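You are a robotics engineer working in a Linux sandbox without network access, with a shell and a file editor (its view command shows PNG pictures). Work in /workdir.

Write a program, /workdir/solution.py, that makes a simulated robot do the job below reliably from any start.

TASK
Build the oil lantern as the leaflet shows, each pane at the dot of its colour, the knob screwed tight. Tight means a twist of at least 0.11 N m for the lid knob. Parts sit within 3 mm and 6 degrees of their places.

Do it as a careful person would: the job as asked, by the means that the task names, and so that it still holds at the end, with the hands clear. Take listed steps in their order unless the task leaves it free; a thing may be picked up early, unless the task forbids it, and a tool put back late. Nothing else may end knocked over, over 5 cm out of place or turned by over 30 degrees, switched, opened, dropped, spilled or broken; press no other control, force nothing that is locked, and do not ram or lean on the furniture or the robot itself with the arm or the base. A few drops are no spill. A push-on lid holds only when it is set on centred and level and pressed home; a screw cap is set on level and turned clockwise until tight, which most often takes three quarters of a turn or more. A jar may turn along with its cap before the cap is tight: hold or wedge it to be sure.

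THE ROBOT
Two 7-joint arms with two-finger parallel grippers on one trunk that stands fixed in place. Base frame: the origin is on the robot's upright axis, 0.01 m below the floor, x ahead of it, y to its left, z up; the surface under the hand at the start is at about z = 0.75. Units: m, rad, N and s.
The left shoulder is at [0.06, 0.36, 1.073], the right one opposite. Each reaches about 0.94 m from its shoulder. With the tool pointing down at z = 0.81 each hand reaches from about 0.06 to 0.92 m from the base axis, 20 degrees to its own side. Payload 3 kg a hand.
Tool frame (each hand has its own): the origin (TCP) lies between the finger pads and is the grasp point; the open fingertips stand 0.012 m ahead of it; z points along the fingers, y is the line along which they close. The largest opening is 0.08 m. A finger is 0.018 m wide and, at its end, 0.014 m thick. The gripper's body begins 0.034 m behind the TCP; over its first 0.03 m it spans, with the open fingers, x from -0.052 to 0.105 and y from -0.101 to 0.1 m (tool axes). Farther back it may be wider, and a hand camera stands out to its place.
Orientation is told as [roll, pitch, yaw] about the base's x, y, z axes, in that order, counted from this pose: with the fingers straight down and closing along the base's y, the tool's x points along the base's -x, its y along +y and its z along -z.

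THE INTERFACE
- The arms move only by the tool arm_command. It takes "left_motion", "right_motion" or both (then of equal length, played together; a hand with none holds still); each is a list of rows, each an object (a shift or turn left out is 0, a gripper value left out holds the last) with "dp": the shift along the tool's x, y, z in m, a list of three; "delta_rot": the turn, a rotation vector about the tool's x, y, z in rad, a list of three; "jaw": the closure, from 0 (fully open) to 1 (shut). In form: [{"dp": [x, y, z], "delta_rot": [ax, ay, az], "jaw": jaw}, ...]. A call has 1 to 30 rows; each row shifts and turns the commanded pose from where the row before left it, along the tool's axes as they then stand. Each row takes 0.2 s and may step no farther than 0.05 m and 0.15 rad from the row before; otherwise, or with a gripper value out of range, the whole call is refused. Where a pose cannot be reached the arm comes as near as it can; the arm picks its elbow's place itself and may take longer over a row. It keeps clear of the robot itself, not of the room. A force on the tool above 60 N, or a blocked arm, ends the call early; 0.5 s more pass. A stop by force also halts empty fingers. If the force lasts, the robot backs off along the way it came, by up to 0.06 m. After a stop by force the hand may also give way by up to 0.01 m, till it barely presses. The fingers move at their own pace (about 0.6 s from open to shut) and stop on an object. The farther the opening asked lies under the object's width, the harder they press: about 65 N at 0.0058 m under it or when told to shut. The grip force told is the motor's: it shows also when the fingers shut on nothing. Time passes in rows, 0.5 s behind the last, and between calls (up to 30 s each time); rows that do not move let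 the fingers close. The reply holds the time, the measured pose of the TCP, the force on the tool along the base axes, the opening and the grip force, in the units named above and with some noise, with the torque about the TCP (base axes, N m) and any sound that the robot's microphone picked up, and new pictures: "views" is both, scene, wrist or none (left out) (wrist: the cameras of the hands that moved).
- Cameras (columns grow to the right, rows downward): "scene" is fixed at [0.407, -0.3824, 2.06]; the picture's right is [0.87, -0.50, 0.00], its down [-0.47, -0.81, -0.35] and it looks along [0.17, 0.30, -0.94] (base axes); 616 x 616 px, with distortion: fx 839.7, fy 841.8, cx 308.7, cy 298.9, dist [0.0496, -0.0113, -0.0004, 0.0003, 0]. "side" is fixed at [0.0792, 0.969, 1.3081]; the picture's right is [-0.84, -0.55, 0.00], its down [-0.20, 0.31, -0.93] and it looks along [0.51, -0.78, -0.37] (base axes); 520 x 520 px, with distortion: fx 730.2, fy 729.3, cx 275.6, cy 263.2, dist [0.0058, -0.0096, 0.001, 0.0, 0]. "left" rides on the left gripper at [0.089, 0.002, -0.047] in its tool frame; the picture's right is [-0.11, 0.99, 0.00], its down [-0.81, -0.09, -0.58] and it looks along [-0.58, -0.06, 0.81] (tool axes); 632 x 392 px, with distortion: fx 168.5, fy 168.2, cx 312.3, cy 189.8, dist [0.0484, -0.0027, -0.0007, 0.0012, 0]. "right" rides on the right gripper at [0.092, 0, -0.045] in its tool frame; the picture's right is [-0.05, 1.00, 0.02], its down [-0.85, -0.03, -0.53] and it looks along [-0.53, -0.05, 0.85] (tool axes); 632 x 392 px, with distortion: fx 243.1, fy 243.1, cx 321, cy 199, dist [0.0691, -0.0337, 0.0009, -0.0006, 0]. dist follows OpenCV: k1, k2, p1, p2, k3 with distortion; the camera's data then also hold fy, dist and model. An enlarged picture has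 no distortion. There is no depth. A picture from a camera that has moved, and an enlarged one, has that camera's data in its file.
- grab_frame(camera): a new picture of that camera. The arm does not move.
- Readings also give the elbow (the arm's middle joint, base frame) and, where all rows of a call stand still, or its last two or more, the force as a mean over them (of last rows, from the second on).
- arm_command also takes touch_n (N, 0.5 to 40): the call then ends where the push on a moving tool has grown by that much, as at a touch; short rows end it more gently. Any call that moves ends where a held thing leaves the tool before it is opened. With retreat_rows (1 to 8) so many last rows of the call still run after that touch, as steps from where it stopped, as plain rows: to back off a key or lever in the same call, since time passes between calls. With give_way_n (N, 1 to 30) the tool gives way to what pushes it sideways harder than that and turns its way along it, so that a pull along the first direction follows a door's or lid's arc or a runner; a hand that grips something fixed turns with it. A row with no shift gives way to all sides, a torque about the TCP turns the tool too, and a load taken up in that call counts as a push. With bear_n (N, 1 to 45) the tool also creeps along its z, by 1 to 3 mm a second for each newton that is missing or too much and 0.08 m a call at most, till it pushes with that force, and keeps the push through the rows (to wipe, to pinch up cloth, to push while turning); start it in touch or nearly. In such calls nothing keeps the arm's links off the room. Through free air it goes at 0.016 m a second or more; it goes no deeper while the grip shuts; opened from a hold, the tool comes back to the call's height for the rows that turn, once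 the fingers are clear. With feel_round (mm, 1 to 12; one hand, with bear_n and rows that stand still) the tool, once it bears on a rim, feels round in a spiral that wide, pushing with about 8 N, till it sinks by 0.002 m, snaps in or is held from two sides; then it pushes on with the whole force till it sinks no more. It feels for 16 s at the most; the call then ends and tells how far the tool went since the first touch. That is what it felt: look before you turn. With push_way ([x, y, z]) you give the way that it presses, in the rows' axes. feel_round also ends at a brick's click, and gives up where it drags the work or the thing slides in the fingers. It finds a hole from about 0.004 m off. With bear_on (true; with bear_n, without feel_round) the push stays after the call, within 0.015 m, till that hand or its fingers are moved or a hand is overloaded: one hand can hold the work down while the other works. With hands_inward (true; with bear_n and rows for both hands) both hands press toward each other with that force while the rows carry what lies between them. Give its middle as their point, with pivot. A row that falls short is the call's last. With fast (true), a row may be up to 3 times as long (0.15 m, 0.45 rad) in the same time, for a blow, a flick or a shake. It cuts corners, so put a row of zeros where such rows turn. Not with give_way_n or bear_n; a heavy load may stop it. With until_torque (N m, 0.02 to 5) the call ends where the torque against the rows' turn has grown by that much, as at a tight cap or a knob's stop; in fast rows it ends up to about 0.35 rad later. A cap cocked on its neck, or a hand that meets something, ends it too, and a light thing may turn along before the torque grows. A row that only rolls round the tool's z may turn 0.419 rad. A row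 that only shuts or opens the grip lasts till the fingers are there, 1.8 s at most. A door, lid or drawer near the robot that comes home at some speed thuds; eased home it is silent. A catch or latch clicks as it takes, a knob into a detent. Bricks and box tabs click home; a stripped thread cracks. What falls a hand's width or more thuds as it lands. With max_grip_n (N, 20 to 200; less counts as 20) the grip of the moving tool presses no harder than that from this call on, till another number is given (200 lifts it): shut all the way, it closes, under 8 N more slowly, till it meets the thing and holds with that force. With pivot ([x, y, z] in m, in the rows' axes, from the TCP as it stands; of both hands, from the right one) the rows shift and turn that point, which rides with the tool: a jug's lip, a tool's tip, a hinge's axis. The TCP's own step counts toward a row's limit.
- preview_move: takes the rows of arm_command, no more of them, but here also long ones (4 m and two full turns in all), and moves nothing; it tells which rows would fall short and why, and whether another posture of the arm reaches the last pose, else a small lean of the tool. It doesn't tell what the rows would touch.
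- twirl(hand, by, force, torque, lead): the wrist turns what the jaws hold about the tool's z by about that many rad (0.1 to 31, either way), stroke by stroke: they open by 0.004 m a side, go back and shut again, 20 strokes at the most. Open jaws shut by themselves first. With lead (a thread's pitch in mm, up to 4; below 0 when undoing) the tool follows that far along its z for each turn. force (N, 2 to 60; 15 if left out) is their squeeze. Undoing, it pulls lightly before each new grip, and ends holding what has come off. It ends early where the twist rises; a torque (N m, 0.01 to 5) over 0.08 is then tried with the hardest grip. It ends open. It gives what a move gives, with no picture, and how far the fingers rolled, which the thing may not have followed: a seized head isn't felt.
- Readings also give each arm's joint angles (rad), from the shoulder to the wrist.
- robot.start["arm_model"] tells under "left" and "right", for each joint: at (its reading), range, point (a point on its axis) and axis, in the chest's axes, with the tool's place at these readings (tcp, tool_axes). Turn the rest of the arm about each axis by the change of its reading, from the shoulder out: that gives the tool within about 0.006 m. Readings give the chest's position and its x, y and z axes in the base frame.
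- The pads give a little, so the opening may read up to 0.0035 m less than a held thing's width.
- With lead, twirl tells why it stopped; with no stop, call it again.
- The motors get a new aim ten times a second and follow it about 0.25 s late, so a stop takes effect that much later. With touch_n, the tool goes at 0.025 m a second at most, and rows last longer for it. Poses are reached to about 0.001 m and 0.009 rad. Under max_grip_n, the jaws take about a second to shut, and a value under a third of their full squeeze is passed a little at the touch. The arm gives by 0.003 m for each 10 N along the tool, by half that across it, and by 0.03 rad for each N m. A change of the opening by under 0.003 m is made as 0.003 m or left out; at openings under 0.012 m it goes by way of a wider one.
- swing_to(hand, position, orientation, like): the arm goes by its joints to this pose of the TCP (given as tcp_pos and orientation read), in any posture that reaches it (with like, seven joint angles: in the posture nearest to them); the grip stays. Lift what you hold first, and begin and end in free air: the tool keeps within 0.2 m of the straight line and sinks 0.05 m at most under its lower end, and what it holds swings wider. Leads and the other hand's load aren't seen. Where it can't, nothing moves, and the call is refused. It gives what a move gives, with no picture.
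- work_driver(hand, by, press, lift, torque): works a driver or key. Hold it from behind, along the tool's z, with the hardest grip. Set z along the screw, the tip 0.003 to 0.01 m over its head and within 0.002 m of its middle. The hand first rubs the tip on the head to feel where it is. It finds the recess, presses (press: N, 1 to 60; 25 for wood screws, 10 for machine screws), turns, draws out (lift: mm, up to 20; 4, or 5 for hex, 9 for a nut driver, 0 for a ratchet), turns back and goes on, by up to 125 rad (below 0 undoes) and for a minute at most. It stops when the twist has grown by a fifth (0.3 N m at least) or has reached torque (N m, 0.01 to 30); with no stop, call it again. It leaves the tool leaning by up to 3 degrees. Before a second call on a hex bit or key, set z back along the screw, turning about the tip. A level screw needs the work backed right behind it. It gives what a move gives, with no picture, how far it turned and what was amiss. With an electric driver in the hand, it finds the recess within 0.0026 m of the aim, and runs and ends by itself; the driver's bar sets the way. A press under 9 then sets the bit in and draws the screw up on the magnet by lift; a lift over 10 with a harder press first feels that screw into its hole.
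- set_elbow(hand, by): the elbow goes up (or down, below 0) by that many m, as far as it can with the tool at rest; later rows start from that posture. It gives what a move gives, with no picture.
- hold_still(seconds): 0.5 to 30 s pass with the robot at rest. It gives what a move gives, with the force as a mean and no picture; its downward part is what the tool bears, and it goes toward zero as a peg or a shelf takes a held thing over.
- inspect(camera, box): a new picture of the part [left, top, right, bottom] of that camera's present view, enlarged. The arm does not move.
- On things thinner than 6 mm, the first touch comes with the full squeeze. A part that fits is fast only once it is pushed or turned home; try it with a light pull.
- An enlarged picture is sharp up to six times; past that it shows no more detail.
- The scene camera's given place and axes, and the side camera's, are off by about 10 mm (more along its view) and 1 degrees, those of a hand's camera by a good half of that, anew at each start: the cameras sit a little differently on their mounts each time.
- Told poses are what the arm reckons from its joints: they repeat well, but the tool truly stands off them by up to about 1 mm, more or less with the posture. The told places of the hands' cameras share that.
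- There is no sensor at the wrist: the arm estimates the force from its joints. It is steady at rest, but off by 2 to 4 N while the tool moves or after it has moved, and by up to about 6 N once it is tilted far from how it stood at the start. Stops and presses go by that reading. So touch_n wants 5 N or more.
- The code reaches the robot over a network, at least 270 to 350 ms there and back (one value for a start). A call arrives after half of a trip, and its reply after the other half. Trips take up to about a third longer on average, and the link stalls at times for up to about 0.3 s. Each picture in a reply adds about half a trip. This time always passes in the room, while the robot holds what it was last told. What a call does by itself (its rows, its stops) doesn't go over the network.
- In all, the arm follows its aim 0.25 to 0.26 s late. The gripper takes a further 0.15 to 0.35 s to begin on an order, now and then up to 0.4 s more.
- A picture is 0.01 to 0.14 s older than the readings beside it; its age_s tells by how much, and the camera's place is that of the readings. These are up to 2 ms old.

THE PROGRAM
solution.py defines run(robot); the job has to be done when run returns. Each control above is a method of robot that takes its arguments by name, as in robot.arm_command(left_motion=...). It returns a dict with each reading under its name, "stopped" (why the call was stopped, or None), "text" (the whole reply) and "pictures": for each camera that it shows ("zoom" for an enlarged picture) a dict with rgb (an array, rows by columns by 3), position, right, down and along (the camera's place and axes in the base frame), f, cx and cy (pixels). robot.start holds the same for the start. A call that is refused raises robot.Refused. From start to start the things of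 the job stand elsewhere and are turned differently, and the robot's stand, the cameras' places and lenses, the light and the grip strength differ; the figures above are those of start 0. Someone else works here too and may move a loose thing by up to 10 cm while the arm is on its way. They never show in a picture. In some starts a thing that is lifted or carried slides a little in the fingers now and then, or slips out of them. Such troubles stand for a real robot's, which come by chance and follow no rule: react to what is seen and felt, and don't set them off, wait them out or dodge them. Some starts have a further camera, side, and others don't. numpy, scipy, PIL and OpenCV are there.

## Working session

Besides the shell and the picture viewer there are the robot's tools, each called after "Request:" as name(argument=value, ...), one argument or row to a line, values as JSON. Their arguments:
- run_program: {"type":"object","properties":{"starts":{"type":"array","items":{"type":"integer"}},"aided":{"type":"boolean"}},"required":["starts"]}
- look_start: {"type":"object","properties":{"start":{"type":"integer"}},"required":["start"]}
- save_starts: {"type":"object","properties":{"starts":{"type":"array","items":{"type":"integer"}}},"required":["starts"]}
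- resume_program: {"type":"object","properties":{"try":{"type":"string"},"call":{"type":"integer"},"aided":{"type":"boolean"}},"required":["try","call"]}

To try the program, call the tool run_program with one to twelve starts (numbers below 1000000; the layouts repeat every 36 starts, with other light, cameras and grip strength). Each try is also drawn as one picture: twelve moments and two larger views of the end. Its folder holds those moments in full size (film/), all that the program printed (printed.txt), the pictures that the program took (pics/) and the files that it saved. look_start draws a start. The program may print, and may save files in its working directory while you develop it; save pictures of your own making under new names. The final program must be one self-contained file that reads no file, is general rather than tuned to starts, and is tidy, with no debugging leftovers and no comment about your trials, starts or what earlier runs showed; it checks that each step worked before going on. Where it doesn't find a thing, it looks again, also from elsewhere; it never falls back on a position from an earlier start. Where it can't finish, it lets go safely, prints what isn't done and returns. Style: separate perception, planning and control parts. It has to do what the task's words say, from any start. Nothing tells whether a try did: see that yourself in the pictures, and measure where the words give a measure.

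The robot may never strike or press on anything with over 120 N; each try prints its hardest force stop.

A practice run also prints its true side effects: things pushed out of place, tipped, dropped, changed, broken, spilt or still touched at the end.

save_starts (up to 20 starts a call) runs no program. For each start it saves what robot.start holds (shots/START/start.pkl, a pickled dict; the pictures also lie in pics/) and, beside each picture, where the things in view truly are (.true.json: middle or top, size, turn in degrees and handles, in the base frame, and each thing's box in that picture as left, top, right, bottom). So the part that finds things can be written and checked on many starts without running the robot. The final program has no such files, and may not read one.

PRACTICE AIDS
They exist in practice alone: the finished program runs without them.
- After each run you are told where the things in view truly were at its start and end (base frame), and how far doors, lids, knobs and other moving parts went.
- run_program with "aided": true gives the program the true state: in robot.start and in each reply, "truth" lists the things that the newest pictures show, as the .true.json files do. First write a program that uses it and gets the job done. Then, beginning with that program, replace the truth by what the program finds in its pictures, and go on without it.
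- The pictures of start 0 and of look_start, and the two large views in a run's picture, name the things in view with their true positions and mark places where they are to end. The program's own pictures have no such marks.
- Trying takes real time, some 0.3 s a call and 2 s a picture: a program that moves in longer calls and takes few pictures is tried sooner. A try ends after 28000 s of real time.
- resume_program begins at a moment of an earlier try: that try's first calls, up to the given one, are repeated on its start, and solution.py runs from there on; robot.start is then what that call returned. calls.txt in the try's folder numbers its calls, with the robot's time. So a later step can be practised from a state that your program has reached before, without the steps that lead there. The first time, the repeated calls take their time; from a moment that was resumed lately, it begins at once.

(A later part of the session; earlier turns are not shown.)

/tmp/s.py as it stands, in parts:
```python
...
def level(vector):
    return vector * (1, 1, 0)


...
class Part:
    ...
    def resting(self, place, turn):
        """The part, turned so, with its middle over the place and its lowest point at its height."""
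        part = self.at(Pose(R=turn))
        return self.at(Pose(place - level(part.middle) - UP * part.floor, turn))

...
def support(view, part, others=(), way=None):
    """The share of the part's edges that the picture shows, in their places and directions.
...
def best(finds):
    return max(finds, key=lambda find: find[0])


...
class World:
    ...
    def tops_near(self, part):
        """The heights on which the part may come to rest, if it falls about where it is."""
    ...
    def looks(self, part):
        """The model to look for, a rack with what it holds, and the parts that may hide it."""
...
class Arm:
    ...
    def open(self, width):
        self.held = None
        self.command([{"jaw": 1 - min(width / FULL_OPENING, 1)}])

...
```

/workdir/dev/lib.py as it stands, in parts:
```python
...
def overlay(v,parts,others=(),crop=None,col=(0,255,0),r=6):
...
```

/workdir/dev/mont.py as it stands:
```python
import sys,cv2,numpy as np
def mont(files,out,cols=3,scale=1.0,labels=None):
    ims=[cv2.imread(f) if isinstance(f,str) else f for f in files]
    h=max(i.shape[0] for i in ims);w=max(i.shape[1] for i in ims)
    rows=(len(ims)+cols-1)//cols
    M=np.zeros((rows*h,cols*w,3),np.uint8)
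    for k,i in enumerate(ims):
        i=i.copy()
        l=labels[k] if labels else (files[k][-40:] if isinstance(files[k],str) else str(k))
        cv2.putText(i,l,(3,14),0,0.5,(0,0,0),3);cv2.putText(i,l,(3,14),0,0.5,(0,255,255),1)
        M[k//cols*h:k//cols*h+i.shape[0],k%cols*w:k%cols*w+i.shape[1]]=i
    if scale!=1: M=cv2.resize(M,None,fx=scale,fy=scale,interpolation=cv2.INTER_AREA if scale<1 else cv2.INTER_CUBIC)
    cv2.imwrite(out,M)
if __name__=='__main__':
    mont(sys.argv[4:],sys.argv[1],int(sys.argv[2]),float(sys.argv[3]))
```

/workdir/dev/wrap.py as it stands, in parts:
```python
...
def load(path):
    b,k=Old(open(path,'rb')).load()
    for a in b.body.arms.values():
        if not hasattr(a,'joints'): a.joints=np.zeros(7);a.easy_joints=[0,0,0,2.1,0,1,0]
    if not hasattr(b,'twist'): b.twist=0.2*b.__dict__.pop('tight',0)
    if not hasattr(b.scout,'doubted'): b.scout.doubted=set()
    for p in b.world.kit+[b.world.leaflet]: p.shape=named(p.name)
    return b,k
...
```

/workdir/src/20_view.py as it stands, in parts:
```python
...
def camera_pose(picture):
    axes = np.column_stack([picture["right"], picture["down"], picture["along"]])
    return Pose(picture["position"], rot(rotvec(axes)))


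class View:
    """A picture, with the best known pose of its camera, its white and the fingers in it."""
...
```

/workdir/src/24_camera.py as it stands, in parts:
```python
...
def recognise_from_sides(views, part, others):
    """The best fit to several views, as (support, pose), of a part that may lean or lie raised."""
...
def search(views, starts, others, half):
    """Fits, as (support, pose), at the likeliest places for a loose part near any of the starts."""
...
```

```bash
cd /workdir; cat src/30_plan*; cd dev; python mont.py /tmp/a.png 2 1.2 ../runs/050_start57/ov/356.jpg ../runs/050_start57/ov/357.jpg ../runs/050_start57/ov/358.jpg
```

```text
# ---------------------------------------------------------------------------
# Planning
# ---------------------------------------------------------------------------

SAFE_HEIGHT, CLUTTER_HEIGHT, FULL_STRETCH, MOST_TILT = 130 * MM, 85 * MM, 0.7165, 1.2
MOST_RIGHTING = 75 * DEG
# The low and high corners of the table's middle part, where things may be set down.
OPEN_TABLE = np.array([(0.42, -0.32), (0.82, 0.42)])
# The left hand without its fingers, as the low and high corners of boxes in the tool frame (mm).
HAND_BOXES = [[(-24, -105, -108), (24, 105, -31)], [(-56, -24, -84), (-20, 24, -39)],
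              [(20, -23, -92), (114, 23, -36)], [(-46, -46, -150), (46, 46, -100)],
              [(-28, 40, -150), (28, 90, -100)]]
# A finger's half width, thickness and stretch along the tool (mm), from its tip back.
FINGER_STEPS = [(9, 14, -7, 12), (10, 19, -15, -7), (10, 26, -33, -15)]

Plan = namedtuple("Plan", "cost hand part pinch grip seat")


def cost_of(plan):
    return plan.cost


def off_table(point):
    return norm(point[:2] - np.clip(point[:2], *OPEN_TABLE))


def shoulder(hand):
    return np.array([0.06, 0.36 * HANDS[hand], 1.073])


def tool_pose(p, yaw=0.0, pitch=0.0):
    return Pose(p, rot(UP * yaw) @ rot(EY * pitch) @ DOWN)


def parking(hand):
    return tool_pose((0.29, 0.53 * HANDS[hand], 1.05), 0.5 * HANDS[hand])


def tool_yaw(pose):
    turn = pose.R @ DOWN
    return np.arctan2(turn[1, 0] - turn[0, 1], turn[0, 0] + turn[1, 1])


def tool_tilt(pose):
    return np.pi - pose.lean


def roll(hand, pose):
    """About how far the last joint stands from the middle of its range."""
    return wrap(tool_yaw(pose) - bearing(pose.p - shoulder(hand)) + HANDS[hand] * np.pi / 4)


def wrist(hand, pose):
    return pose(0.088 * unit(level(pose.local(shoulder(hand)))) - 0.207 * UP)


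def stretch(hand, pose):
    return norm(wrist(hand, pose) - shoulder(hand))


def drawn_in(hand, pose):
    """The pose, brought level toward the shoulder as far as it is out of reach."""
    excess = np.clip(stretch(hand, pose) - FULL_STRETCH, 0, 0.1)
    return pose.shifted(1.3 * excess * unit(level(shoulder(hand) - pose.p)))


def posture_cost(hand, pose):
    """How awkward a pose and the way up from it are for the arm; infinite if out of reach."""
    reach, turn = max(stretch(hand, pose), stretch(hand, pose.shifted(0.1 * UP))), roll(hand, pose)
    tilt = tool_tilt(pose)
    crossed = pose.p[1] * HANDS[hand] < -0.33
    if not 0.25 < reach < FULL_STRETCH or abs(turn) > 2.65 or tilt > MOST_TILT or crossed:
        return np.inf
    strain = max(reach - 0.69, 0.33 - norm(level(wrist(hand, pose))), 0)
    camera_low = max(-pose.R[2, 0] - 0.55, 0)
    return (strain / 0.02) ** 2 + (turn / 2.5) ** 4 + (tilt / 0.4) ** 2 + 15 * camera_low


def lookout(camera, point, distance, turn=0.0, pitch=0.0):
    """The tool pose from which a hand's camera has the point straight ahead."""
    tool = tool_pose((0, 0, 0), bearing(point - shoulder(camera.name)) + turn, pitch)
    return tool.shifted(point - (tool @ camera.mount)(UP * distance))


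def opening(part, pinch):
    return pinch.width * part.scale + pinch.play * MM


def last_drop(part, pinch, seat):
    """How far a part may have to sink by itself, where the fingers cannot follow it all the way."""
    if not seat.depth:
        return 12 * MM * (pinch in FALLEN_PINCHES[part.shape])
    return max(seat.depth + 6 - pinch.tips, 0) * part.scale * pinch.edgewise


def way_out(tool):
    """The steepest way in which open jaws leave what lies between them."""
    return unit(UP - tool.R[2, 1] * tool.R[:, 1])


def upright_grips(part, fineness):
    for pinch in PINCHES.get(part.shape, ()):
        pitches = np.arange(-52.5, 53, 7.5 / fineness) * DEG
        for yaw, pitch in itertools.product(pinch.yaws, pitches):
            # The middle of the pads' ends lies on the part's axis, their lowest corner at the tips.
            corner = (4 * np.cos(pitch) + 9 * abs(np.sin(pitch))) * MM
            touch = np.array([*pinch.aside, pinch.tips]) * part.scale + UP * corner
            grip = tool_pose(touch, yaw * DEG, pitch) @ Pose(-8 * MM * UP)
            yield pinch.cost + 2 * abs(pitch), pinch, grip


def fallen_grips(part, fineness):
    cloud, floor = part.cloud, part.floor
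    spin = bearing(part.pose.R[2]) * (part.shape.round or part.shape is POST)
    for pinch in FALLEN_PINCHES.get(part.shape, ()):
        bulk = Bulk("left", opening(part, pinch))
        tips = bulk.corners[bulk.corners[:, 2] > 0]
        for yaw, pitch in itertools.product(pinch.yaws, np.arange(-180, 180, 15 / fineness)):
            frame = part.frame(UP * pinch.tips, spin + yaw * DEG) @ Pose(np.r_[pinch.aside, 0] * part.scale)
            tool = frame @ tool_pose(0 * UP, 0, pitch * DEG) @ Pose(-3 * MM * UP)
            tool = tool.shifted(UP * max(floor + 0.1 * MM - tool(tips)[:, 2].min(), 0))
            off_middle = abs(tool.local(frame.p) / MM - 3 * UP) / (9, 1.5, 9)
            if tool_tilt(tool) < MOST_TILT and abs(tool.R[2, 1]) < 0.7 and off_middle.max() < 0.95:
                passing = (tool.shifted(way_out(tool) * out * MM) for out in (0, 20, 40, 60))
                if all(bulk.gaps(pose, cloud).min() > 2 * MM for pose in passing):
                    yield 2 * off_middle.max() + 4 * abs(tool.R[2, 1]), pinch, part.pose.inverse() @ tool


@lru_cache(maxsize=64)
def grips_by_stance(shape, scale, up, fineness):
    part = Part("", shape, Pose(R=rot(EY * -np.arccos(up[2])) @ rot(UP * -bearing(np.array(up)))), scale)
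    return sorted((fallen_grips if part.lies else upright_grips)(part, fineness), key=lambda way: way[0])


def grips(part, fineness=1):
    """Ways to hold a part, as (cost, pinch, tool pose in the part's frame), the plainest first."""
    return grips_by_stance(part.shape, part.scale, tuple(part.pose.R[2].round(4)), fineness)


class Bulk:
    """The space that a hand takes up, with its jaws at an opening and with what it carries."""

    def __init__(self, hand, width, load=()):
        boxes = [np.sort(np.multiply(box, (1, HANDS[hand], 1)), axis=0) * MM for box in HAND_BOXES]
        for (half, thick, back, front), side in itertools.product(FINGER_STEPS, (-1, 1)):
            box = np.array([(-half, 0, back), (half, thick, front)]) * MM + EY * width / 2
            boxes.append(np.sort(box * (1, side, 1), axis=0))
        if len(load):
            boxes.append([load.min(0), load.max(0)])
        self.hand, self.boxes = hand, np.array(boxes)
        self.corners = np.vstack([list(itertools.product(*box.T)) for box in self.boxes])

    def balls(self, pose):
        """The middles of balls that cover the wrist and the end of the forearm, and their radius."""
        middle = wrist(self.hand, pose)
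        back = unit(shoulder(self.hand) - middle)
        inward = HANDS[self.hand] * unit(np.cross(back, pose.R[:, 2]))
        return middle + np.array([0 * back, 0.075 * inward, 0.11 * back]), 0.056

    def lowest(self, pose):
        middles, radius = self.balls(pose)
        return min(pose(self.corners)[:, 2].min(), middles[:, 2].min() - radius)

    def gaps(self, pose, points):
        """How far each of the points is from the hand."""
        local, (middles, radius) = pose.local(points)[:, None], self.balls(pose)
        outside = local - np.clip(local, self.boxes[:, 0], self.boxes[:, 1])
        return np.minimum(norm(outside).min(1), norm(points[:, None] - middles).min(1) - radius)


class Room:
    """The things that a hand has to keep clear of: all in the world but the given parts."""

    FAR = 50 * MM

    def __init__(self, world, *without):
        parts = world.others(*without)
        self.table, self.mishaps = world.table, world.mishaps
        self.clutter = world.clutter + UP * CLUTTER_HEIGHT
        self.clouds = [part.cloud for part in parts]
        self.middles = np.array([part.middle for part in parts]).reshape(-1, 3)
        self.extents = np.array([part.extent for part in parts])
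        self.margins = np.array([12 * MM * (part is world.leaflet) for part in parts])

    def gaps(self, bulk, pose, below=FAR):
        """The room left to each thing, but for what lies more than so far below the hand."""
        gaps, lowest = bulk.gaps(pose, self.middles) - self.extents, bulk.lowest(pose)
        for k in np.flatnonzero(gaps < self.FAR):
            cloud = self.clouds[k]
            gaps[k] = bulk.gaps(pose, cloud[cloud[:, 2] > lowest - below]).min(initial=1.0)
        return np.append(gaps - self.margins, np.sign(lowest - self.table))

    def cost(self, bulk, pose):
        gaps = self.gaps(bulk, pose, below=0)
        if gaps.min() <= 0:
            return np.inf
        gaps = gaps[gaps < self.FAR]
        clutter = bulk.gaps(pose, self.clutter[norm(self.clutter - pose.p) < 0.2]).clip(0)
        again = [(norm(pose.p - other.p) / 0.03) ** 2 + (pose.angle_to(other) / 0.5) ** 2
                 for other in self.mishaps]
        return (np.sum(np.exp(-gaps / (4 * MM)) + 0.3 * np.exp(-gaps / (15 * MM)))
                + 1.2 * np.log1p(np.exp(-clutter / (10 * MM)).sum()) + 3 * np.exp(-np.array(again)).sum())

    def easiest(self, bulk, poses, limit=np.inf):
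        """The cost and index of the best of these tool poses, if that is under the limit."""
        postures = [posture_cost(bulk.hand, pose) for pose in poses]
        choice = (np.inf, 0)
        for k in np.argsort(postures):
            if postures[k] < min(choice[0], limit):
                choice = min(choice, (postures[k] + self.cost(bulk, poses[k]), k))
        return choice

    def hover(self, bulk, pose):
        """The pose, raised till the hand is well over everything."""
        pose = pose.shifted(UP * max(self.table + SAFE_HEIGHT - bulk.lowest(pose), 0))
        while self.gaps(bulk, drawn_in(bulk.hand, pose)).min() < 25 * MM:
            pose = pose.shifted(10 * MM * UP)
        return drawn_in(bulk.hand, pose)

    def route(self, bulk, start, goal):
        """Poses that lead up from the start, across in free air, and down to the goal."""
        def raised(pose):
            return drawn_in(hand, pose.shifted(UP * max(height - pose.p[2], 0)))

        hand = bulk.hand
        turn = sum(sign * (roll(hand, pose) + bearing(pose.p - shoulder(hand)))
                   for sign, pose in ((1, goal), (-1, start)))
        unturned = goal @ Pose(R=rot(UP * turn))
        length = norm(level(goal.p - start.p)) + 0.12 * (abs(turn) + start.angle_to(unturned))
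        across = [start.toward(unturned, share) @ Pose(R=rot(-UP * turn * share))
                  for share in np.linspace(0, 1, int(length / (35 * MM)) + 2)]
        height = min(start.p[2], goal.p[2])
        if length > 20 * MM:
            lowered = [Pose(level(pose.p) + UP * height, pose.R) for pose in across]
            height = max(self.hover(bulk, pose).p[2] for pose in lowered)
        lift = start.shifted(UP * np.clip(height - start.p[2], 0, 0.1))
        return [drawn_in(hand, lift)] + [raised(pose) for pose in across] + [goal]


class Planner:
    """Chooses which part goes where, by which hand and with which grip."""

    DETOUR, DROP = 4, 20

    def __init__(self, world):
        self.world = world

    def direct(self, part, seat, limit=np.inf, fineness=1):
        """The best plan that takes the part to the seat in one go."""
        room, plan = Room(self.world, part), Plan(limit, None, part, None, None, seat)
        turns = symmetries(0 if part.shape.round and not part.lies else part.turns, fineness)
        goals = [seat.pose @ turn for turn in symmetries(seat.turns)]
        for (cost, pinch, grip), hand in itertools.product(grips(part, fineness), HANDS):
            drop = last_drop(part, pinch, seat)
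            cost += self.DROP * (drop * seat.depth > 0)
            if cost < plan.cost:
                bulk, held = Bulk(hand, opening(part, pinch)), [turn @ grip for turn in turns]
                picking, k = room.easiest(bulk, [part.pose @ pose for pose in held], plan.cost - cost)
                cost += picking
                if cost < plan.cost:
                    ends = [goal.shifted(UP * drop) @ held[k] for goal in goals]
                    cost += room.easiest(bulk, ends, plan.cost - cost)[0]
                    plan = min(plan, Plan(cost, hand, part, pinch, held[k], seat), key=cost_of)
        return plan

    def graspable(self, part):
        """Whether any hand gets at the part as it lies."""
        room = Room(self.world, part)
        return any(room.easiest(Bulk(hand, opening(part, pinch)), [part.pose @ grip])[0] < np.inf
                   for (_, pinch, grip), hand in itertools.product(grips(part, 3), HANDS))

    def placing(self, arm, seat):
        """The cost and the turn with which the part that the arm holds goes best into the seat."""
        part, turns, room = arm.held, symmetries(seat.turns), Room(self.world, arm.held)
        for slack in (0, 2.5 * MM):
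            easing = slack * (UP + unit(shoulder(arm.hand) - seat.pose.p))
            end = seat.pose.shifted(UP * last_drop(part, arm.pinch, seat) + easing)
            cost, k = room.easiest(Bulk(arm.hand, opening(part, arm.pinch) - 2 * slack),
                                   [end @ turn @ arm.grip for turn in turns])
            if cost < np.inf:
                break
        return cost, turns[k]

    def free_places(self, part):
        """The roomiest places on the table that have room for the part."""
        world = self.world
        taken = level(np.vstack([other.cloud for other in world.others(part)] + [world.clutter]))
        xs, ys = (np.arange(low, high, 0.03) for low, high in OPEN_TABLE.T)
        spots = [Pose((x, y, world.table)) for x in xs for y in ys]
        finds = [(norm(taken - level(spot.p)).min(), spot) for spot in spots]
        finds = [(min(room, 0.13) - norm(spot.p[:2] - (0.58, 0)) / 8, spot)
                 for room, spot in finds if room > part.extent + 8 * MM]
        return [spot.p for _, spot in distinct(finds, 0.1)[:4]]

    def on_table(self, part, turn, yaws=(0,)):
        return [Seat.on_table(part.resting(place, rot(UP * yaw * DEG) @ turn))
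                for place in self.free_places(part) for yaw in yaws]

    def stands(self, part):
        """Free seats in which the part can stand, or from which it tips toward standing."""
        if self.world.slots_for(part):
            return self.world.free(self.world.slots_for(part))
        lean = max(part.pose.lean - MOST_RIGHTING, 0)
        return self.on_table(part, rot(EX * lean), (0, 90, 180, 270) if lean else (0,))

    def rests(self, part):
        """Free seats in which the part can stay for a while, standing or lying as it is."""
        if not part.lies:
            return self.stands(part)
        if part.shape.round:
            return self.on_table(part, flattened(part))
        spin = (np.pi / 2 - bearing(part.pose.R[2])) * (part.shape is not PANE)
        return self.on_table(part, FLAT @ rot(UP * spin), (0, -60, -120, -180))

    def slides(self, part):
        """Shifts and turns by which a fallen part can slide over the table to where a hand gets at it."""
        def slid(share):
            return part.at(part.pose.turned(UP * spin * share, part.middle).shifted(shift * share))

        def overlap(moved):
            return sum(other.holds(moved.cloud).sum() for other in near)

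        world, axis = self.world, bearing(part.pose.R[:, 2])
        near = [other for other in world.others(part)
                if norm(other.middle - part.middle) < other.extent + 0.2]
        ways = (0, 180, 15, -15, 165, 195) if part.shape is POST else range(0, 360, 30)
        for spin, length, way in itertools.product((0, 0.8, -0.8), (45, 75, 110, 150), ways):
            shift = heading(axis + way * DEG) * length * MM
            end = part.resting(level(part.middle + shift) + UP * world.table, flattened(slid(1)))
            blocked = (overlap(slid(gone / length)) > overlap(part) + 3
                       for gone in range(10, length + 6, 10))
            if off_table(end.middle) < off_table(part.middle) + 10 * MM and not any(blocked):
                with world.supposing([(part, Seat.on_table(end))]):
                    freed = not end.clashes(near) and self.graspable(part)
                if freed:
                    yield shift, spin

    def dragging(self, part):
        """How shut fingers draw a fallen part into the open: the hand, and its first and last pose."""
        room = Room(self.world, part)
        plumb = part.middle + np.linspace(part.extent, -part.extent, 400)[:, None] * UP
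        top = plumb[part.holds(plumb).argmax()]
        tools = [tool_pose(top + UP * abs(pitch) * 9 * MM, yaw * DEG, pitch) @ Pose(-12 * MM * UP)
                 for yaw in range(0, 360, 15) for pitch in (0, 0.3, -0.3, 0.6, -0.6)]
        starts = [(room.easiest(Bulk(hand, 0), [tool])[0], hand, tool) for hand in HANDS for tool in tools]
        starts = sorted((start for start in starts if start[0] < np.inf), key=lambda start: start[0])
        for shift, spin in self.slides(part):
            for _, hand, tool in starts:
                way = [tool.turned(UP * spin * share, top).shifted(shift * share)
                       for share in (0.35, 0.7, 1)]
                if all(room.easiest(Bulk(hand, 0), [pose])[0] < np.inf for pose in way):
                    return hand, tool, way[-1]
        raise NoWay(f"no hand gets at the fallen {part.name}")

    def by_rest(self, part, seat, limit, fineness=1, meanwhile=()):
        """The best first leg to a rest, at the cost of both; meanwhile, other parts move to seats."""
        plan = Plan(limit, None, part, None, None, seat)
        for rest in self.rests(part) if limit > self.DETOUR else ():
            with self.world.supposing([*meanwhile, (part, rest)]):
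                second = self.direct(part, seat, plan.cost - self.DETOUR)
            if second.hand:
                first = self.direct(part, rest, plan.cost - self.DETOUR - second.cost, fineness)
                if first.hand:
                    plan = first._replace(cost=first.cost + second.cost + self.DETOUR)
        return plan

    def choose(self, wants):
        """The best next move toward one of the wants (part, seat), by way of a rest if need be."""
        plan = Plan(np.inf, *[None] * 5)
        for fineness in (1, 3):
            for way, (part, seat) in itertools.product((self.direct, self.by_rest), wants):
                plan = min(plan, way(part, seat, plan.cost, fineness), key=cost_of)
            if plan.hand:
                return plan
        raise NoWay("no hand can bring the next part to its place")

    def forethought(self, part, seat, meanwhile):
        """A plan that sets the part elsewhere now, if what is built meanwhile would hem it in."""
        with self.world.supposing(meanwhile):
            later = self.by_rest(part, seat, self.direct(part, seat).cost).cost
        return self.by_rest(part, seat, later - 1, meanwhile=meanwhile)
```

View /tmp/a.png

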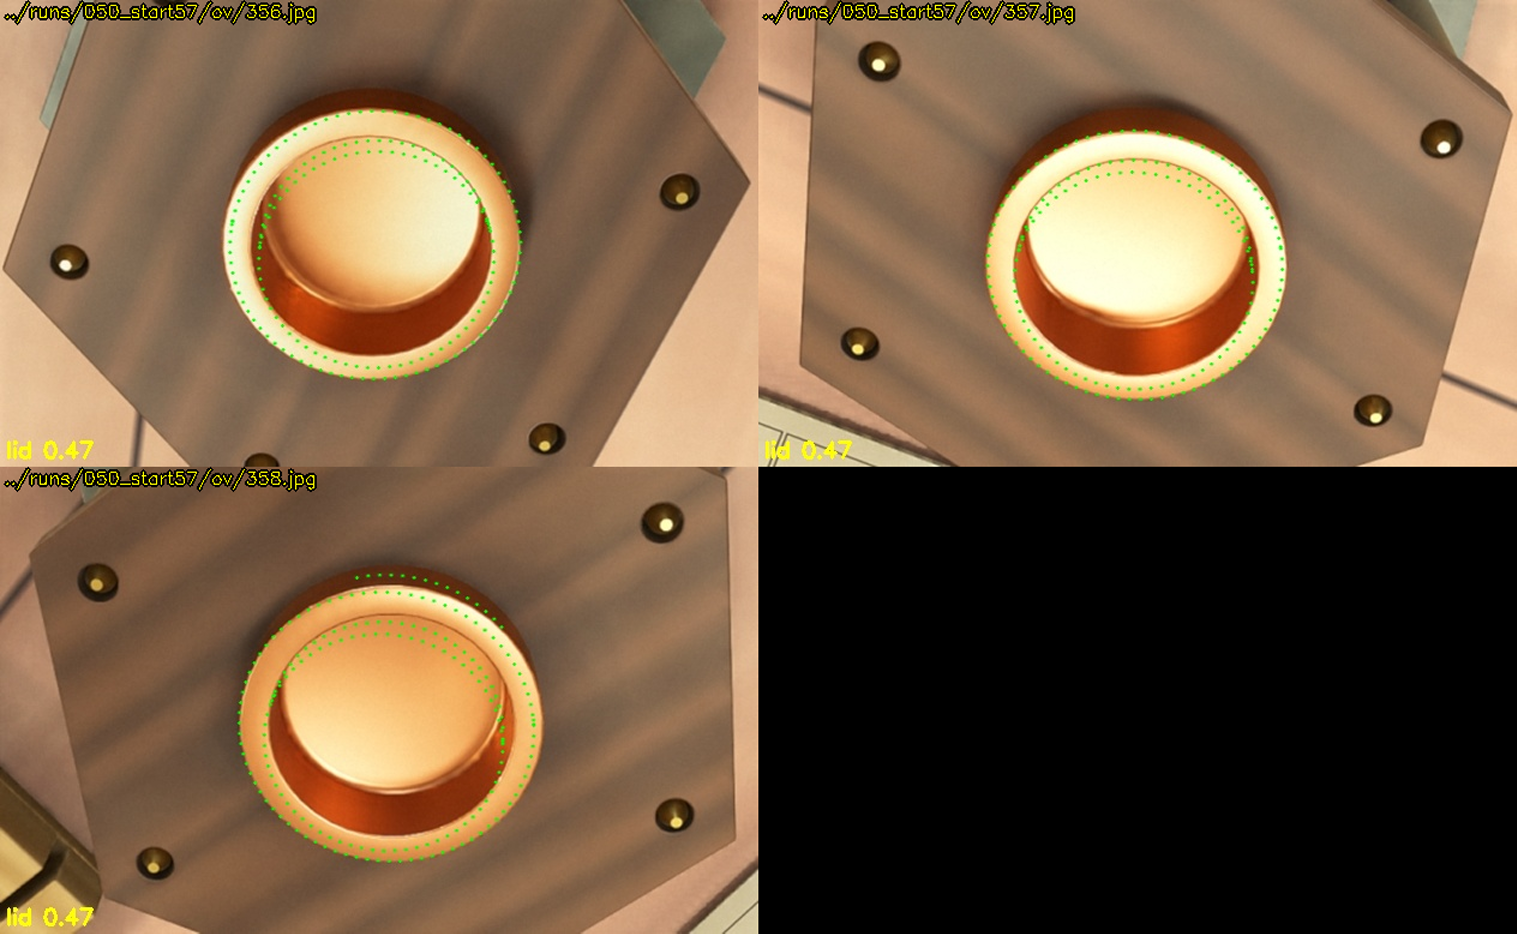

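```bash
cd /workdir; grep "ROUND lid" runs/050_start57/log.txt; cat dev/t26.py; cat dev/lib.py; ls runs/050_start57/pics | grep -E "^(0?979|0?995|1001)"; cat runs/050_start57/pics/995_*json | head -c 900
```

```text
1001  2231 ROUND lid False False [0.643 0.023 0.9  ] 0 [0.12, 0.11, 0.37, 0.12, 0.15, 0.15, 0.12, 0.15, 0.14, 0.1, 0.15, 0.0, 0.24, 0.1, 0.37, 0.32, 0.28, 0.25, 0.21, 0.11, 0.21, 0.21, 0.22, 0.21, 0.23, 0.14, 0.34, 0.47, 0.21, 0.06] 296s
from lib import *
import wrap as W
for run,snap in zip(sys.argv[1::2],sys.argv[2::2]):
  b,_=W.load(f'/workdir/runs/{run}/snap/{snap}.pkl');w=b.world;P=b.planner
  for part in [p for p in w.kit if p.lies and p not in w.missing]:
    part.pose=settled(part,w.table);t=time.time()
    try:
        if P.graspable(part): p=P.choose([(part,s) for s in P.stands(part)]);r=(round(p.cost),p.hand,p.seat.holder.name,round(p.seat.pose.lean/DEG),round(tool_tilt(part.pose@p.grip)/DEG))
        else: h,tool,s=P.dragging(part);r=('drag',h,round(tool_tilt(tool)/DEG),s)
    except NoWay as e: r=e
    print(run[-2:],part.name,round(part.pose.lean/DEG),r,round(time.time()-t),flush=True)
import sys,pickle,glob,time,json; sys.path.insert(0,'/workdir/dev')
for f in sorted(glob.glob('/workdir/src/*.py')): exec(compile(open(f).read(),f,'exec'))
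from mont import mont
np.set_printoptions(precision=3,suppress=True,linewidth=170)
def overlay(v,parts,others=(),crop=None,col=(0,255,0),r=6):
    im=v.rgb[...,::-1].copy();U=[]
    for p in parts:
        U.append(v.project(seen_edges(v,p,others)[0]))
    U=np.vstack(U) if U else np.zeros((0,2))
    if crop and len(U):
        c=(U.min(0)+U.max(0))/2;h=np.ptp(U,axis=0).max()*0.65;k=crop/2/h
        A=np.array([[k,0,crop/2-k*c[0]],[0,k,crop/2-k*c[1]]]);im=cv2.warpAffine(im,A,(crop,crop),flags=cv2.INTER_CUBIC);U=U@A[:,:2].T+A[:,2]
    for u in U: cv2.circle(im,tuple(int(a) for a in np.round(u*8)),r,col,-1,cv2.LINE_AA,3)
    return im
def shot(s):
    S=pickle.load(open(f'/workdir/shots/{s}/start.pkl','rb'))
    T=json.load(open(glob.glob(f'/workdir/shots/{s}/pics/*scene.true.json')[0]))
    return S,(T if isinstance(T,list) else T.get('things',T))
SHOTS=list(range(20))+[36,40,72]
def load4(path):
    C={h:Pose(*c) for h,c in pickle.load(open('/workdir/dev/cal4.pkl','rb')).items()};V={}
    for n,k,r,t in pickle.load(open(path,'rb')):
        if n in('inspect','grab_frame'):
            p=list(r['pictures'].values())[0];v=View(p,camera_pose(p)@C.get(k['camera'],Pose()));v.truth=r.get('truth');v.camera=k['camera'];V.setdefault(t,[]).append(v)
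    return V
def genfit(views,model,x0,sig,Ls=(4,3,2,1.5,1,0.7,0.5,0.5),others=()):
    """model(x)->Part"""
    x0=np.array(x0,float)+np.random.default_rng(0).random(len(x0))*0.01;x=x0.copy();sig=np.array(sig,float)
    def pts(p,v):
        E=p.shape.edges(p.pose.local(v.pose.p)/p.scale);return p.point(E[:,:3]),E[:,3:]@p.pose.R.T
    for L in Ls:
        J=[];r=[];p=model(x);Q=[model(x+1e-5*e) for e in np.eye(len(x))]
        for v in views:
            P,T=pts(p,v);n,off=edge_offsets(v,P,T,L*MM);ok=np.isfinite(off)&v.shows(P,5)
            for o in (p,*others,*v.fingers): ok&=~o.hides(P,v.pose.p)
            J.append(np.array([((pts(q,v)[0]-P)*n).sum(1)/1e-5 for q in Q]).T[ok]/MM);r.append(off[ok]/MM)
        J=np.vstack(J);r=np.concatenate(r);dx=np.zeros(len(x))
        for s in np.geomspace(L/2,max(L/8,0.12),8):
            w=1/(1+((r-J@dx)/s)**2)**2/0.3**2
            dx=np.linalg.solve(J.T@(J*w[:,None])+np.diag(1/sig**2),J.T@(w*r)-(x-x0)/sig**2)
        x+=dx
    print(x,'n',len(r),'med',np.median(abs(r)).round(3),'support',[round(support(v,model(x),others),2) for v in views]);return model(x)
def tri(vs,px):
    A=0;b=0
    for v,u in zip(vs,px):
        d=v.rays([u])[0];M=np.eye(3)-np.outer(d,d);A=A+M;b=b+M@v.pose.p
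    return np.linalg.solve(A,b)/MM
def named(name): return globals()[(name if 'rack' in name else name.split()[-1]).upper().replace(' ','_')]
def rec(run,k):
    kind,view,(name,pose,scale,seat,ns),others,r,extra,te=pickle.load(open(glob.glob(f'/workdir/runs/{run}')[0]+f'/ov/{k}.pkl','rb'))
    return namedtuple('R','kind view part others result extra te')(kind,view,Part(name,named(name),pose,scale,Seat(None,0,0) if seat else None),[Part(n,named(n),p,s) for n,p,s in others],r,extra,te)
def bundle(groups,shape,x0,sig,Ls=(2,1.5,1,0.7,0.5,0.5,0.4)):
    """groups: (views, pose, scale, freedom) ; shape(x)->Shape"""
    x0=np.array(x0,float)+np.random.default_rng(0).random(len(x0))*0.01;x=x0.copy();n=len(x);G=len(groups);S=np.zeros((G,6));sig=np.r_[sig,np.ones(6*G)]
    def part(g,sh): v,p,sc,F=groups[g];t=F@S[g];return Part('p',sh,p.turned(t[3:]).shifted(t[:3]),sc)
    def pts(p,v):
        E=p.shape.edges(p.pose.local(v.pose.p)/p.scale);return p.point(E[:,:3]),E[:,3:]@p.pose.R.T
    for L in Ls:
        J=[];r=[];sh=shape(x);Q=[shape(x+1e-5*e) for e in np.eye(n)]
        for g in range(G):
            p=part(g,sh)
            for v in groups[g][0]:
                P,T=pts(p,v);a,off=edge_offsets(v,P,T,L*MM);ok=np.isfinite(off)&v.shows(P,5)
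                for o in (p,*v.fingers,*getattr(v,'others',())): ok&=~o.hides(P,v.pose.p)
                j=np.zeros((len(P),n+6*G));j[:,:n]=np.array([((pts(part(g,q),v)[0]-P)*a).sum(1)/1e-5 for q in Q]).T
                j[:,n+6*g:n+6*g+6]=np.c_[a,np.cross(P-p.pose.p,a)]@groups[g][3];J.append(j[ok]/MM);r.append(off[ok]/MM)
        J=np.vstack(J);r=np.concatenate(r);dx=np.zeros(n+6*G)
        for s in np.geomspace(L/2,max(L/6,0.15),8):
            w=1/(1+((r-J@dx)/s)**2)**2/0.4**2
            dx=np.linalg.solve(J.T@(J*w[:,None])+np.diag(1/sig**2),J.T@(w*r)-np.r_[x-x0,S.ravel()]/sig**2)
        x+=dx[:n];S+=dx[n:].reshape(G,6)
    P=[part(g,shape(x)) for g in range(G)]
    print(x.round(2),'med',np.median(abs(r)).round(3),'support',[float(round(support(v,p,getattr(v,'others',())),2)) for g,p in zip(groups,P) for v in g[0]],[((g[3]@s)[:3]/MM).round(1).tolist() for g,s in zip(groups,S)])
    return [overlay(v,[p],getattr(v,'others',()),crop=420) for g,p in zip(groups,P) for v in g[0]]
1001_zoom.json
1001_zoom.pngcat: 'runs/050_start57/pics/995_*json': No such file or directory
```

```bash
cd /workdir; ls runs/050_start57/pics | sort -n | awk -F_ '$1>=970 && $1<=1004' | tr '\n' ' '; cat runs/050_start57/pics/1001_zoom.json; cat dev/pics.py
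```

```text
975_zoom.json 975_zoom.png 976_zoom.json 976_zoom.png 978_zoom.json 978_zoom.png 980_zoom.json 980_zoom.png 992_zoom.json 992_zoom.png 994_zoom.json 994_zoom.png 997_zoom.json 997_zoom.png 999_zoom.json 999_zoom.png 1001_zoom.json 1001_zoom.png 1003_zoom.json 1003_zoom.png {"position": [0.4117, 0.126, 1.0178], "right": [0.5252, 0.8485, -0.064], "down": [0.7735, -0.4448, 0.4516], "along": [0.3548, -0.2867, -0.8899], "f": 1043.9, "cx": 313.6, "cy": 175.6, "age_s": 0.023}"""pics.py run t0 t1 [cols scale]: montage of the program's pictures between two calls"""
import sys,glob,re,cv2,numpy as np
d=f'/workdir/runs/{sys.argv[1]}';a,b=int(sys.argv[2]),int(sys.argv[3]);cols=int(sys.argv[4]) if len(sys.argv)>4 else 5;W=1500//cols;H=W*392//632
C=[l.split() for l in open(d+'/calls.txt')];C=[int(c[0]) for c in C if c[3] in('inspect','grab_frame')]
F=sorted(glob.glob(d+'/pics/*.png'),key=lambda f:int(f.split('/')[-1].split('_')[0]));F=F[len(F)-len(C):];ims=[]
for c,f in zip(C,F):
    if a<=c<=b:
        im=cv2.imread(f);k=min(W/im.shape[1],H/im.shape[0]);im=cv2.resize(im,None,fx=k,fy=k,interpolation=cv2.INTER_AREA)[:H,:W];o=np.zeros((H,W,3),np.uint8);o[:im.shape[0],:im.shape[1]]=im;cv2.putText(o,str(c),(3,16),0,.55,(0,255,255),2);ims.append(o)
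while len(ims)%cols: ims.append(0*ims[0])
cv2.imwrite('/tmp/a.png',np.vstack([np.hstack(ims[k:k+cols]) for k in range(0,len(ims),cols)]))
```

```bash
cd /workdir/dev; cat >> lib.py <<'E'
def callviews(run,calls,camera):
    d=f'/workdir/runs/{run}';C=[l.split() for l in open(d+'/calls.txt')];C=[int(c[0]) for c in C if c[3] in('inspect','grab_frame')]
    F=sorted(glob.glob(d+'/pics/*.png'),key=lambda f:int(f.split('/')[-1].split('_')[0]));F=dict(zip(C,F[len(F)-len(C):]));V=[]
    for c in calls:
        p=json.load(open(F[c][:-3]+'json'));p['rgb']=cv2.imread(F[c])[...,::-1].copy();V.append(View(p,camera_pose(p)@camera.fix,camera.white))
    return V
E
cat > t31.py <<'E'
from lib import *
import wrap as W
b,_=W.load('/workdir/runs/050_start57/snap/973.pkl');w=b.world;cam=b.body.arms['left'].camera
far=callviews('050_start57',[979,981,984],cam);near=callviews('050_start57',[995,997,1001],cam)
part=w.lid;part.astray=True;model,others=w.looks(part);place=level(part.middle)
print(w.tops_near(part),place)
t=time.time()
starts=[model.resting(place+UP*w.table,turn) for turn in TIPPED[8:12]]
F=search(far,starts,others,0.14);print(time.time()-t)
for s,p in F: print(round(s,2),p.p,round(p.lean/DEG))
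s,p=best(F);s,p=recognise_from_sides(near,model.at(p),others);print(s,p.lean/DEG,model.at(p).floor-w.table,[support(v,model.at(p)) for v in near])
pickle.dump((near,far,p,model.scale),open('/tmp/lid57.pkl','wb'))
cv2.imwrite('/tmp/a.png',np.vstack([np.hstack([overlay(v,[model.at(p)],crop=480) for v in vs]) for vs in (near,far)]))
E
python t31.py
```

```text
[np.float64(0.7491473117626792), np.float64(0.7660641462415672), np.float64(0.8579814055142531), np.float64(0.7868021307720255), np.float64(0.8690547359237142), np.float64(0.7756230404689466), np.float64(0.8000471757284875)] [0.643 0.023 0.   ]
13.723582029342651
0.76 [0.515 0.054 0.777] 147
0.72 [0.516 0.054 0.778] 149
0.76 [0.515 0.054 0.777] 147
0.33 [0.512 0.045 0.782] 162
0.36 [0.511 0.045 0.778] 152
0.3 [0.521 0.059 0.779] 121
0.3 [0.515 0.044 0.776] 135
0.19 [0.505 0.053 0.777] 151
0.23 [0.508 0.057 0.779] 139
0.24 [0.523 0.058 0.78 ] 154
0.06 [0.532 0.01  0.782] 165
0.11 [ 0.77  -0.049  0.782] 165
0.7495133428679894 146.39452495673848 -0.0006201046989303682 [np.float64(0.5556666394585107), np.float64(0.7469091240949663), np.float64(0.9420865866525066)]
```

View /tmp/a.png

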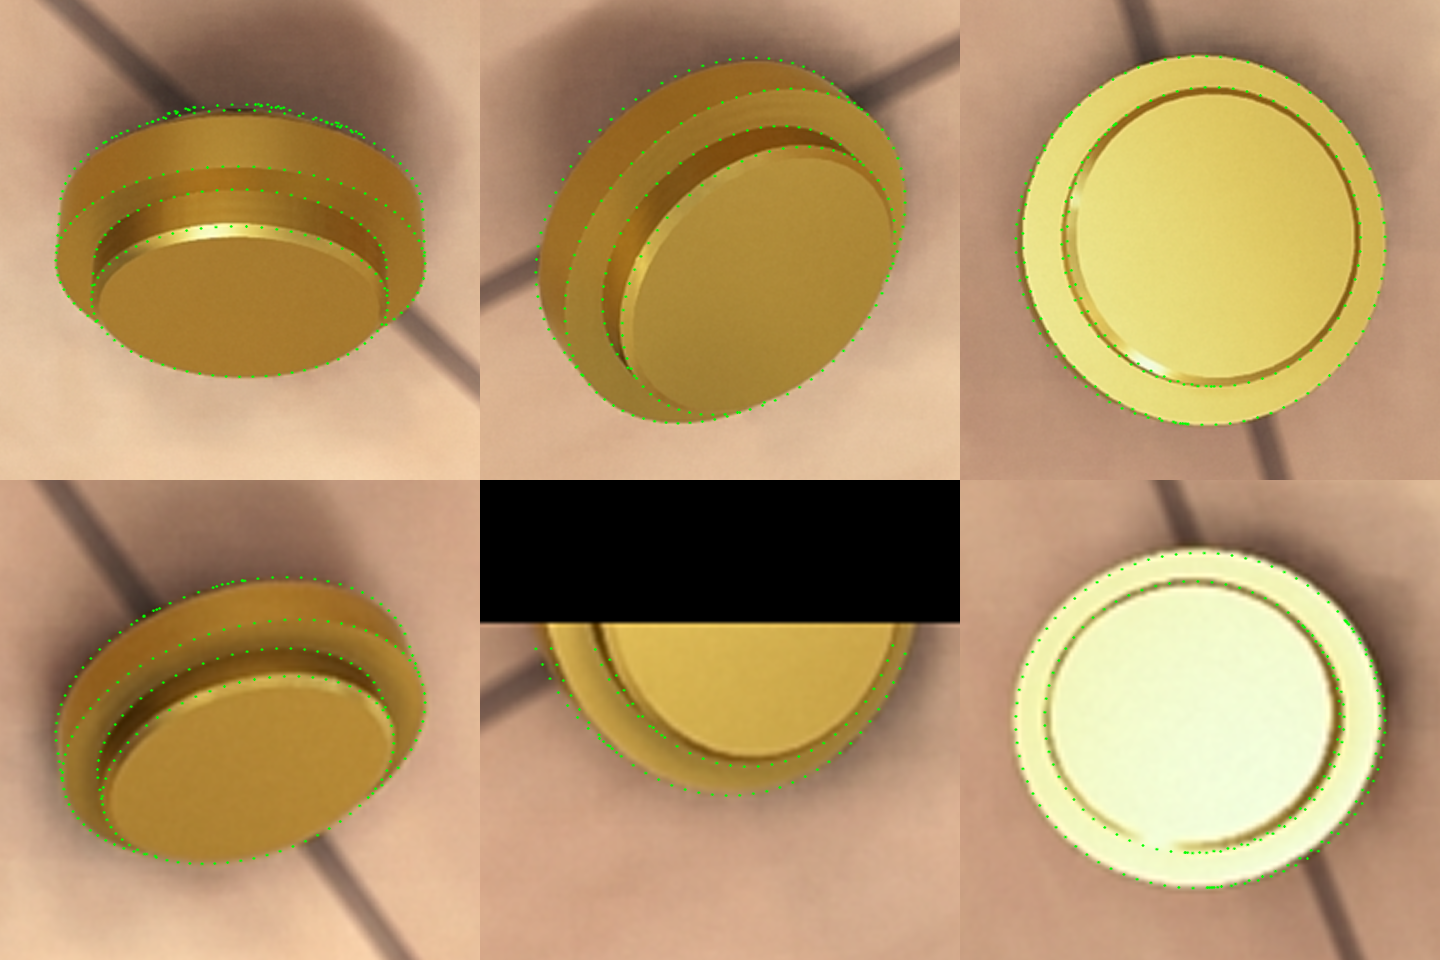

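```bash
cd /workdir/dev; grep -E "PLAN post|PLACED post" ../runs/050_start23/log.txt | cut -c1-120; awk '$1>=318 && $1<=345' ../runs/049_start23/calls.txt | cut -c1-150; python pics.py 049_start23 320 360 4
```

```text
197   384 PLAN post right cost 1.2 w18.4 tilt 7 roll 0.5 at [0.568 0.138 0.752] -> base 0.5s
204   405 PLAN post right cost 1.7 w18.4 tilt 0 roll -0.7 at [0.568 0.137 0.752] -> base 0.1s
235   453 PLACED post [ 0.2  0.6 -0.3] base
235   453 PLAN post left cost 0.8 w18.4 tilt 7 roll 1.3 at [0.568 0.084 0.751] -> base 0.3s
239   467 PLAN post left cost 1.1 w18.4 tilt 8 roll 1.5 at [0.568 0.085 0.751] -> base 0.1s
264   506 PLACED post [-0.  -0.4 -0.4] base
264   506 PLAN post right cost 1.4 w18.4 tilt 7 roll -0.4 at [0.619 0.085 0.751] -> base 0.3s
268   521 PLAN post right cost 1.1 w18.4 tilt 0 roll -0.8 at [0.619 0.085 0.751] -> base 0.1s
292   558 PLACED post [ 0.7  0.1 -0.3] base
292   558 PLAN post left cost 0.7 w18.4 tilt 0 roll 1.2 at [0.619 0.137 0.751] -> base 0.1s
299   574 PLAN post left cost 0.9 w18.4 tilt 0 roll 1.5 at [0.619 0.137 0.751] -> base 0.1s
321   610 PLACED post [ 0.2  0.1 -0.3] base
321   610 PLAN post right cost 1.0 w18.4 tilt 0 roll -0.4 at [0.669 0.085 0.751] -> base 0.2s
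325   624 PLAN post right cost 1.1 w18.4 tilt 0 roll 0.5 at [0.668 0.085 0.751] -> base 0.1s
348   662 PLACED post [ 0.1 -0.1 -0.2] base
348   662 PLAN post left cost 0.8 w18.4 tilt 7 roll 0.1 at [0.669 0.137 0.751] -> base 0.1s
354   678 PLAN post left cost 0.9 w18.4 tilt 8 roll 0.7 at [0.669 0.137 0.751] -> base 0.1s
377   714 PLACED post [ 0.1  0.3 -0.4] base
318 621.7 s arm_command
319 623.1 s set_elbow
320 623.5 s inspect
321 624.1 s inspect
322 627.0 s arm_command
323 627.3 s inspect
324 628.7 s arm_command
325 631.7 s arm_command
326 633.1 s arm_command
327 634.8 s arm_command
328 636.3 s arm_command
329 643.2 s arm_command
330 644.9 s arm_command
331 650.9 s arm_command
332 652.3 s set_elbow
333 652.7 s inspect
334 657.2 s arm_command
335 658.8 s set_elbow
336 659.1 s inspect
337 663.5 s arm_command
338 663.9 s inspect
339 689.2 s arm_command
340 689.6 s grab_frame
341 690.8 s inspect
342 691.4 s inspect
343 692.0 s inspect
344 692.6 s inspect
345 700.5 s arm_command
```

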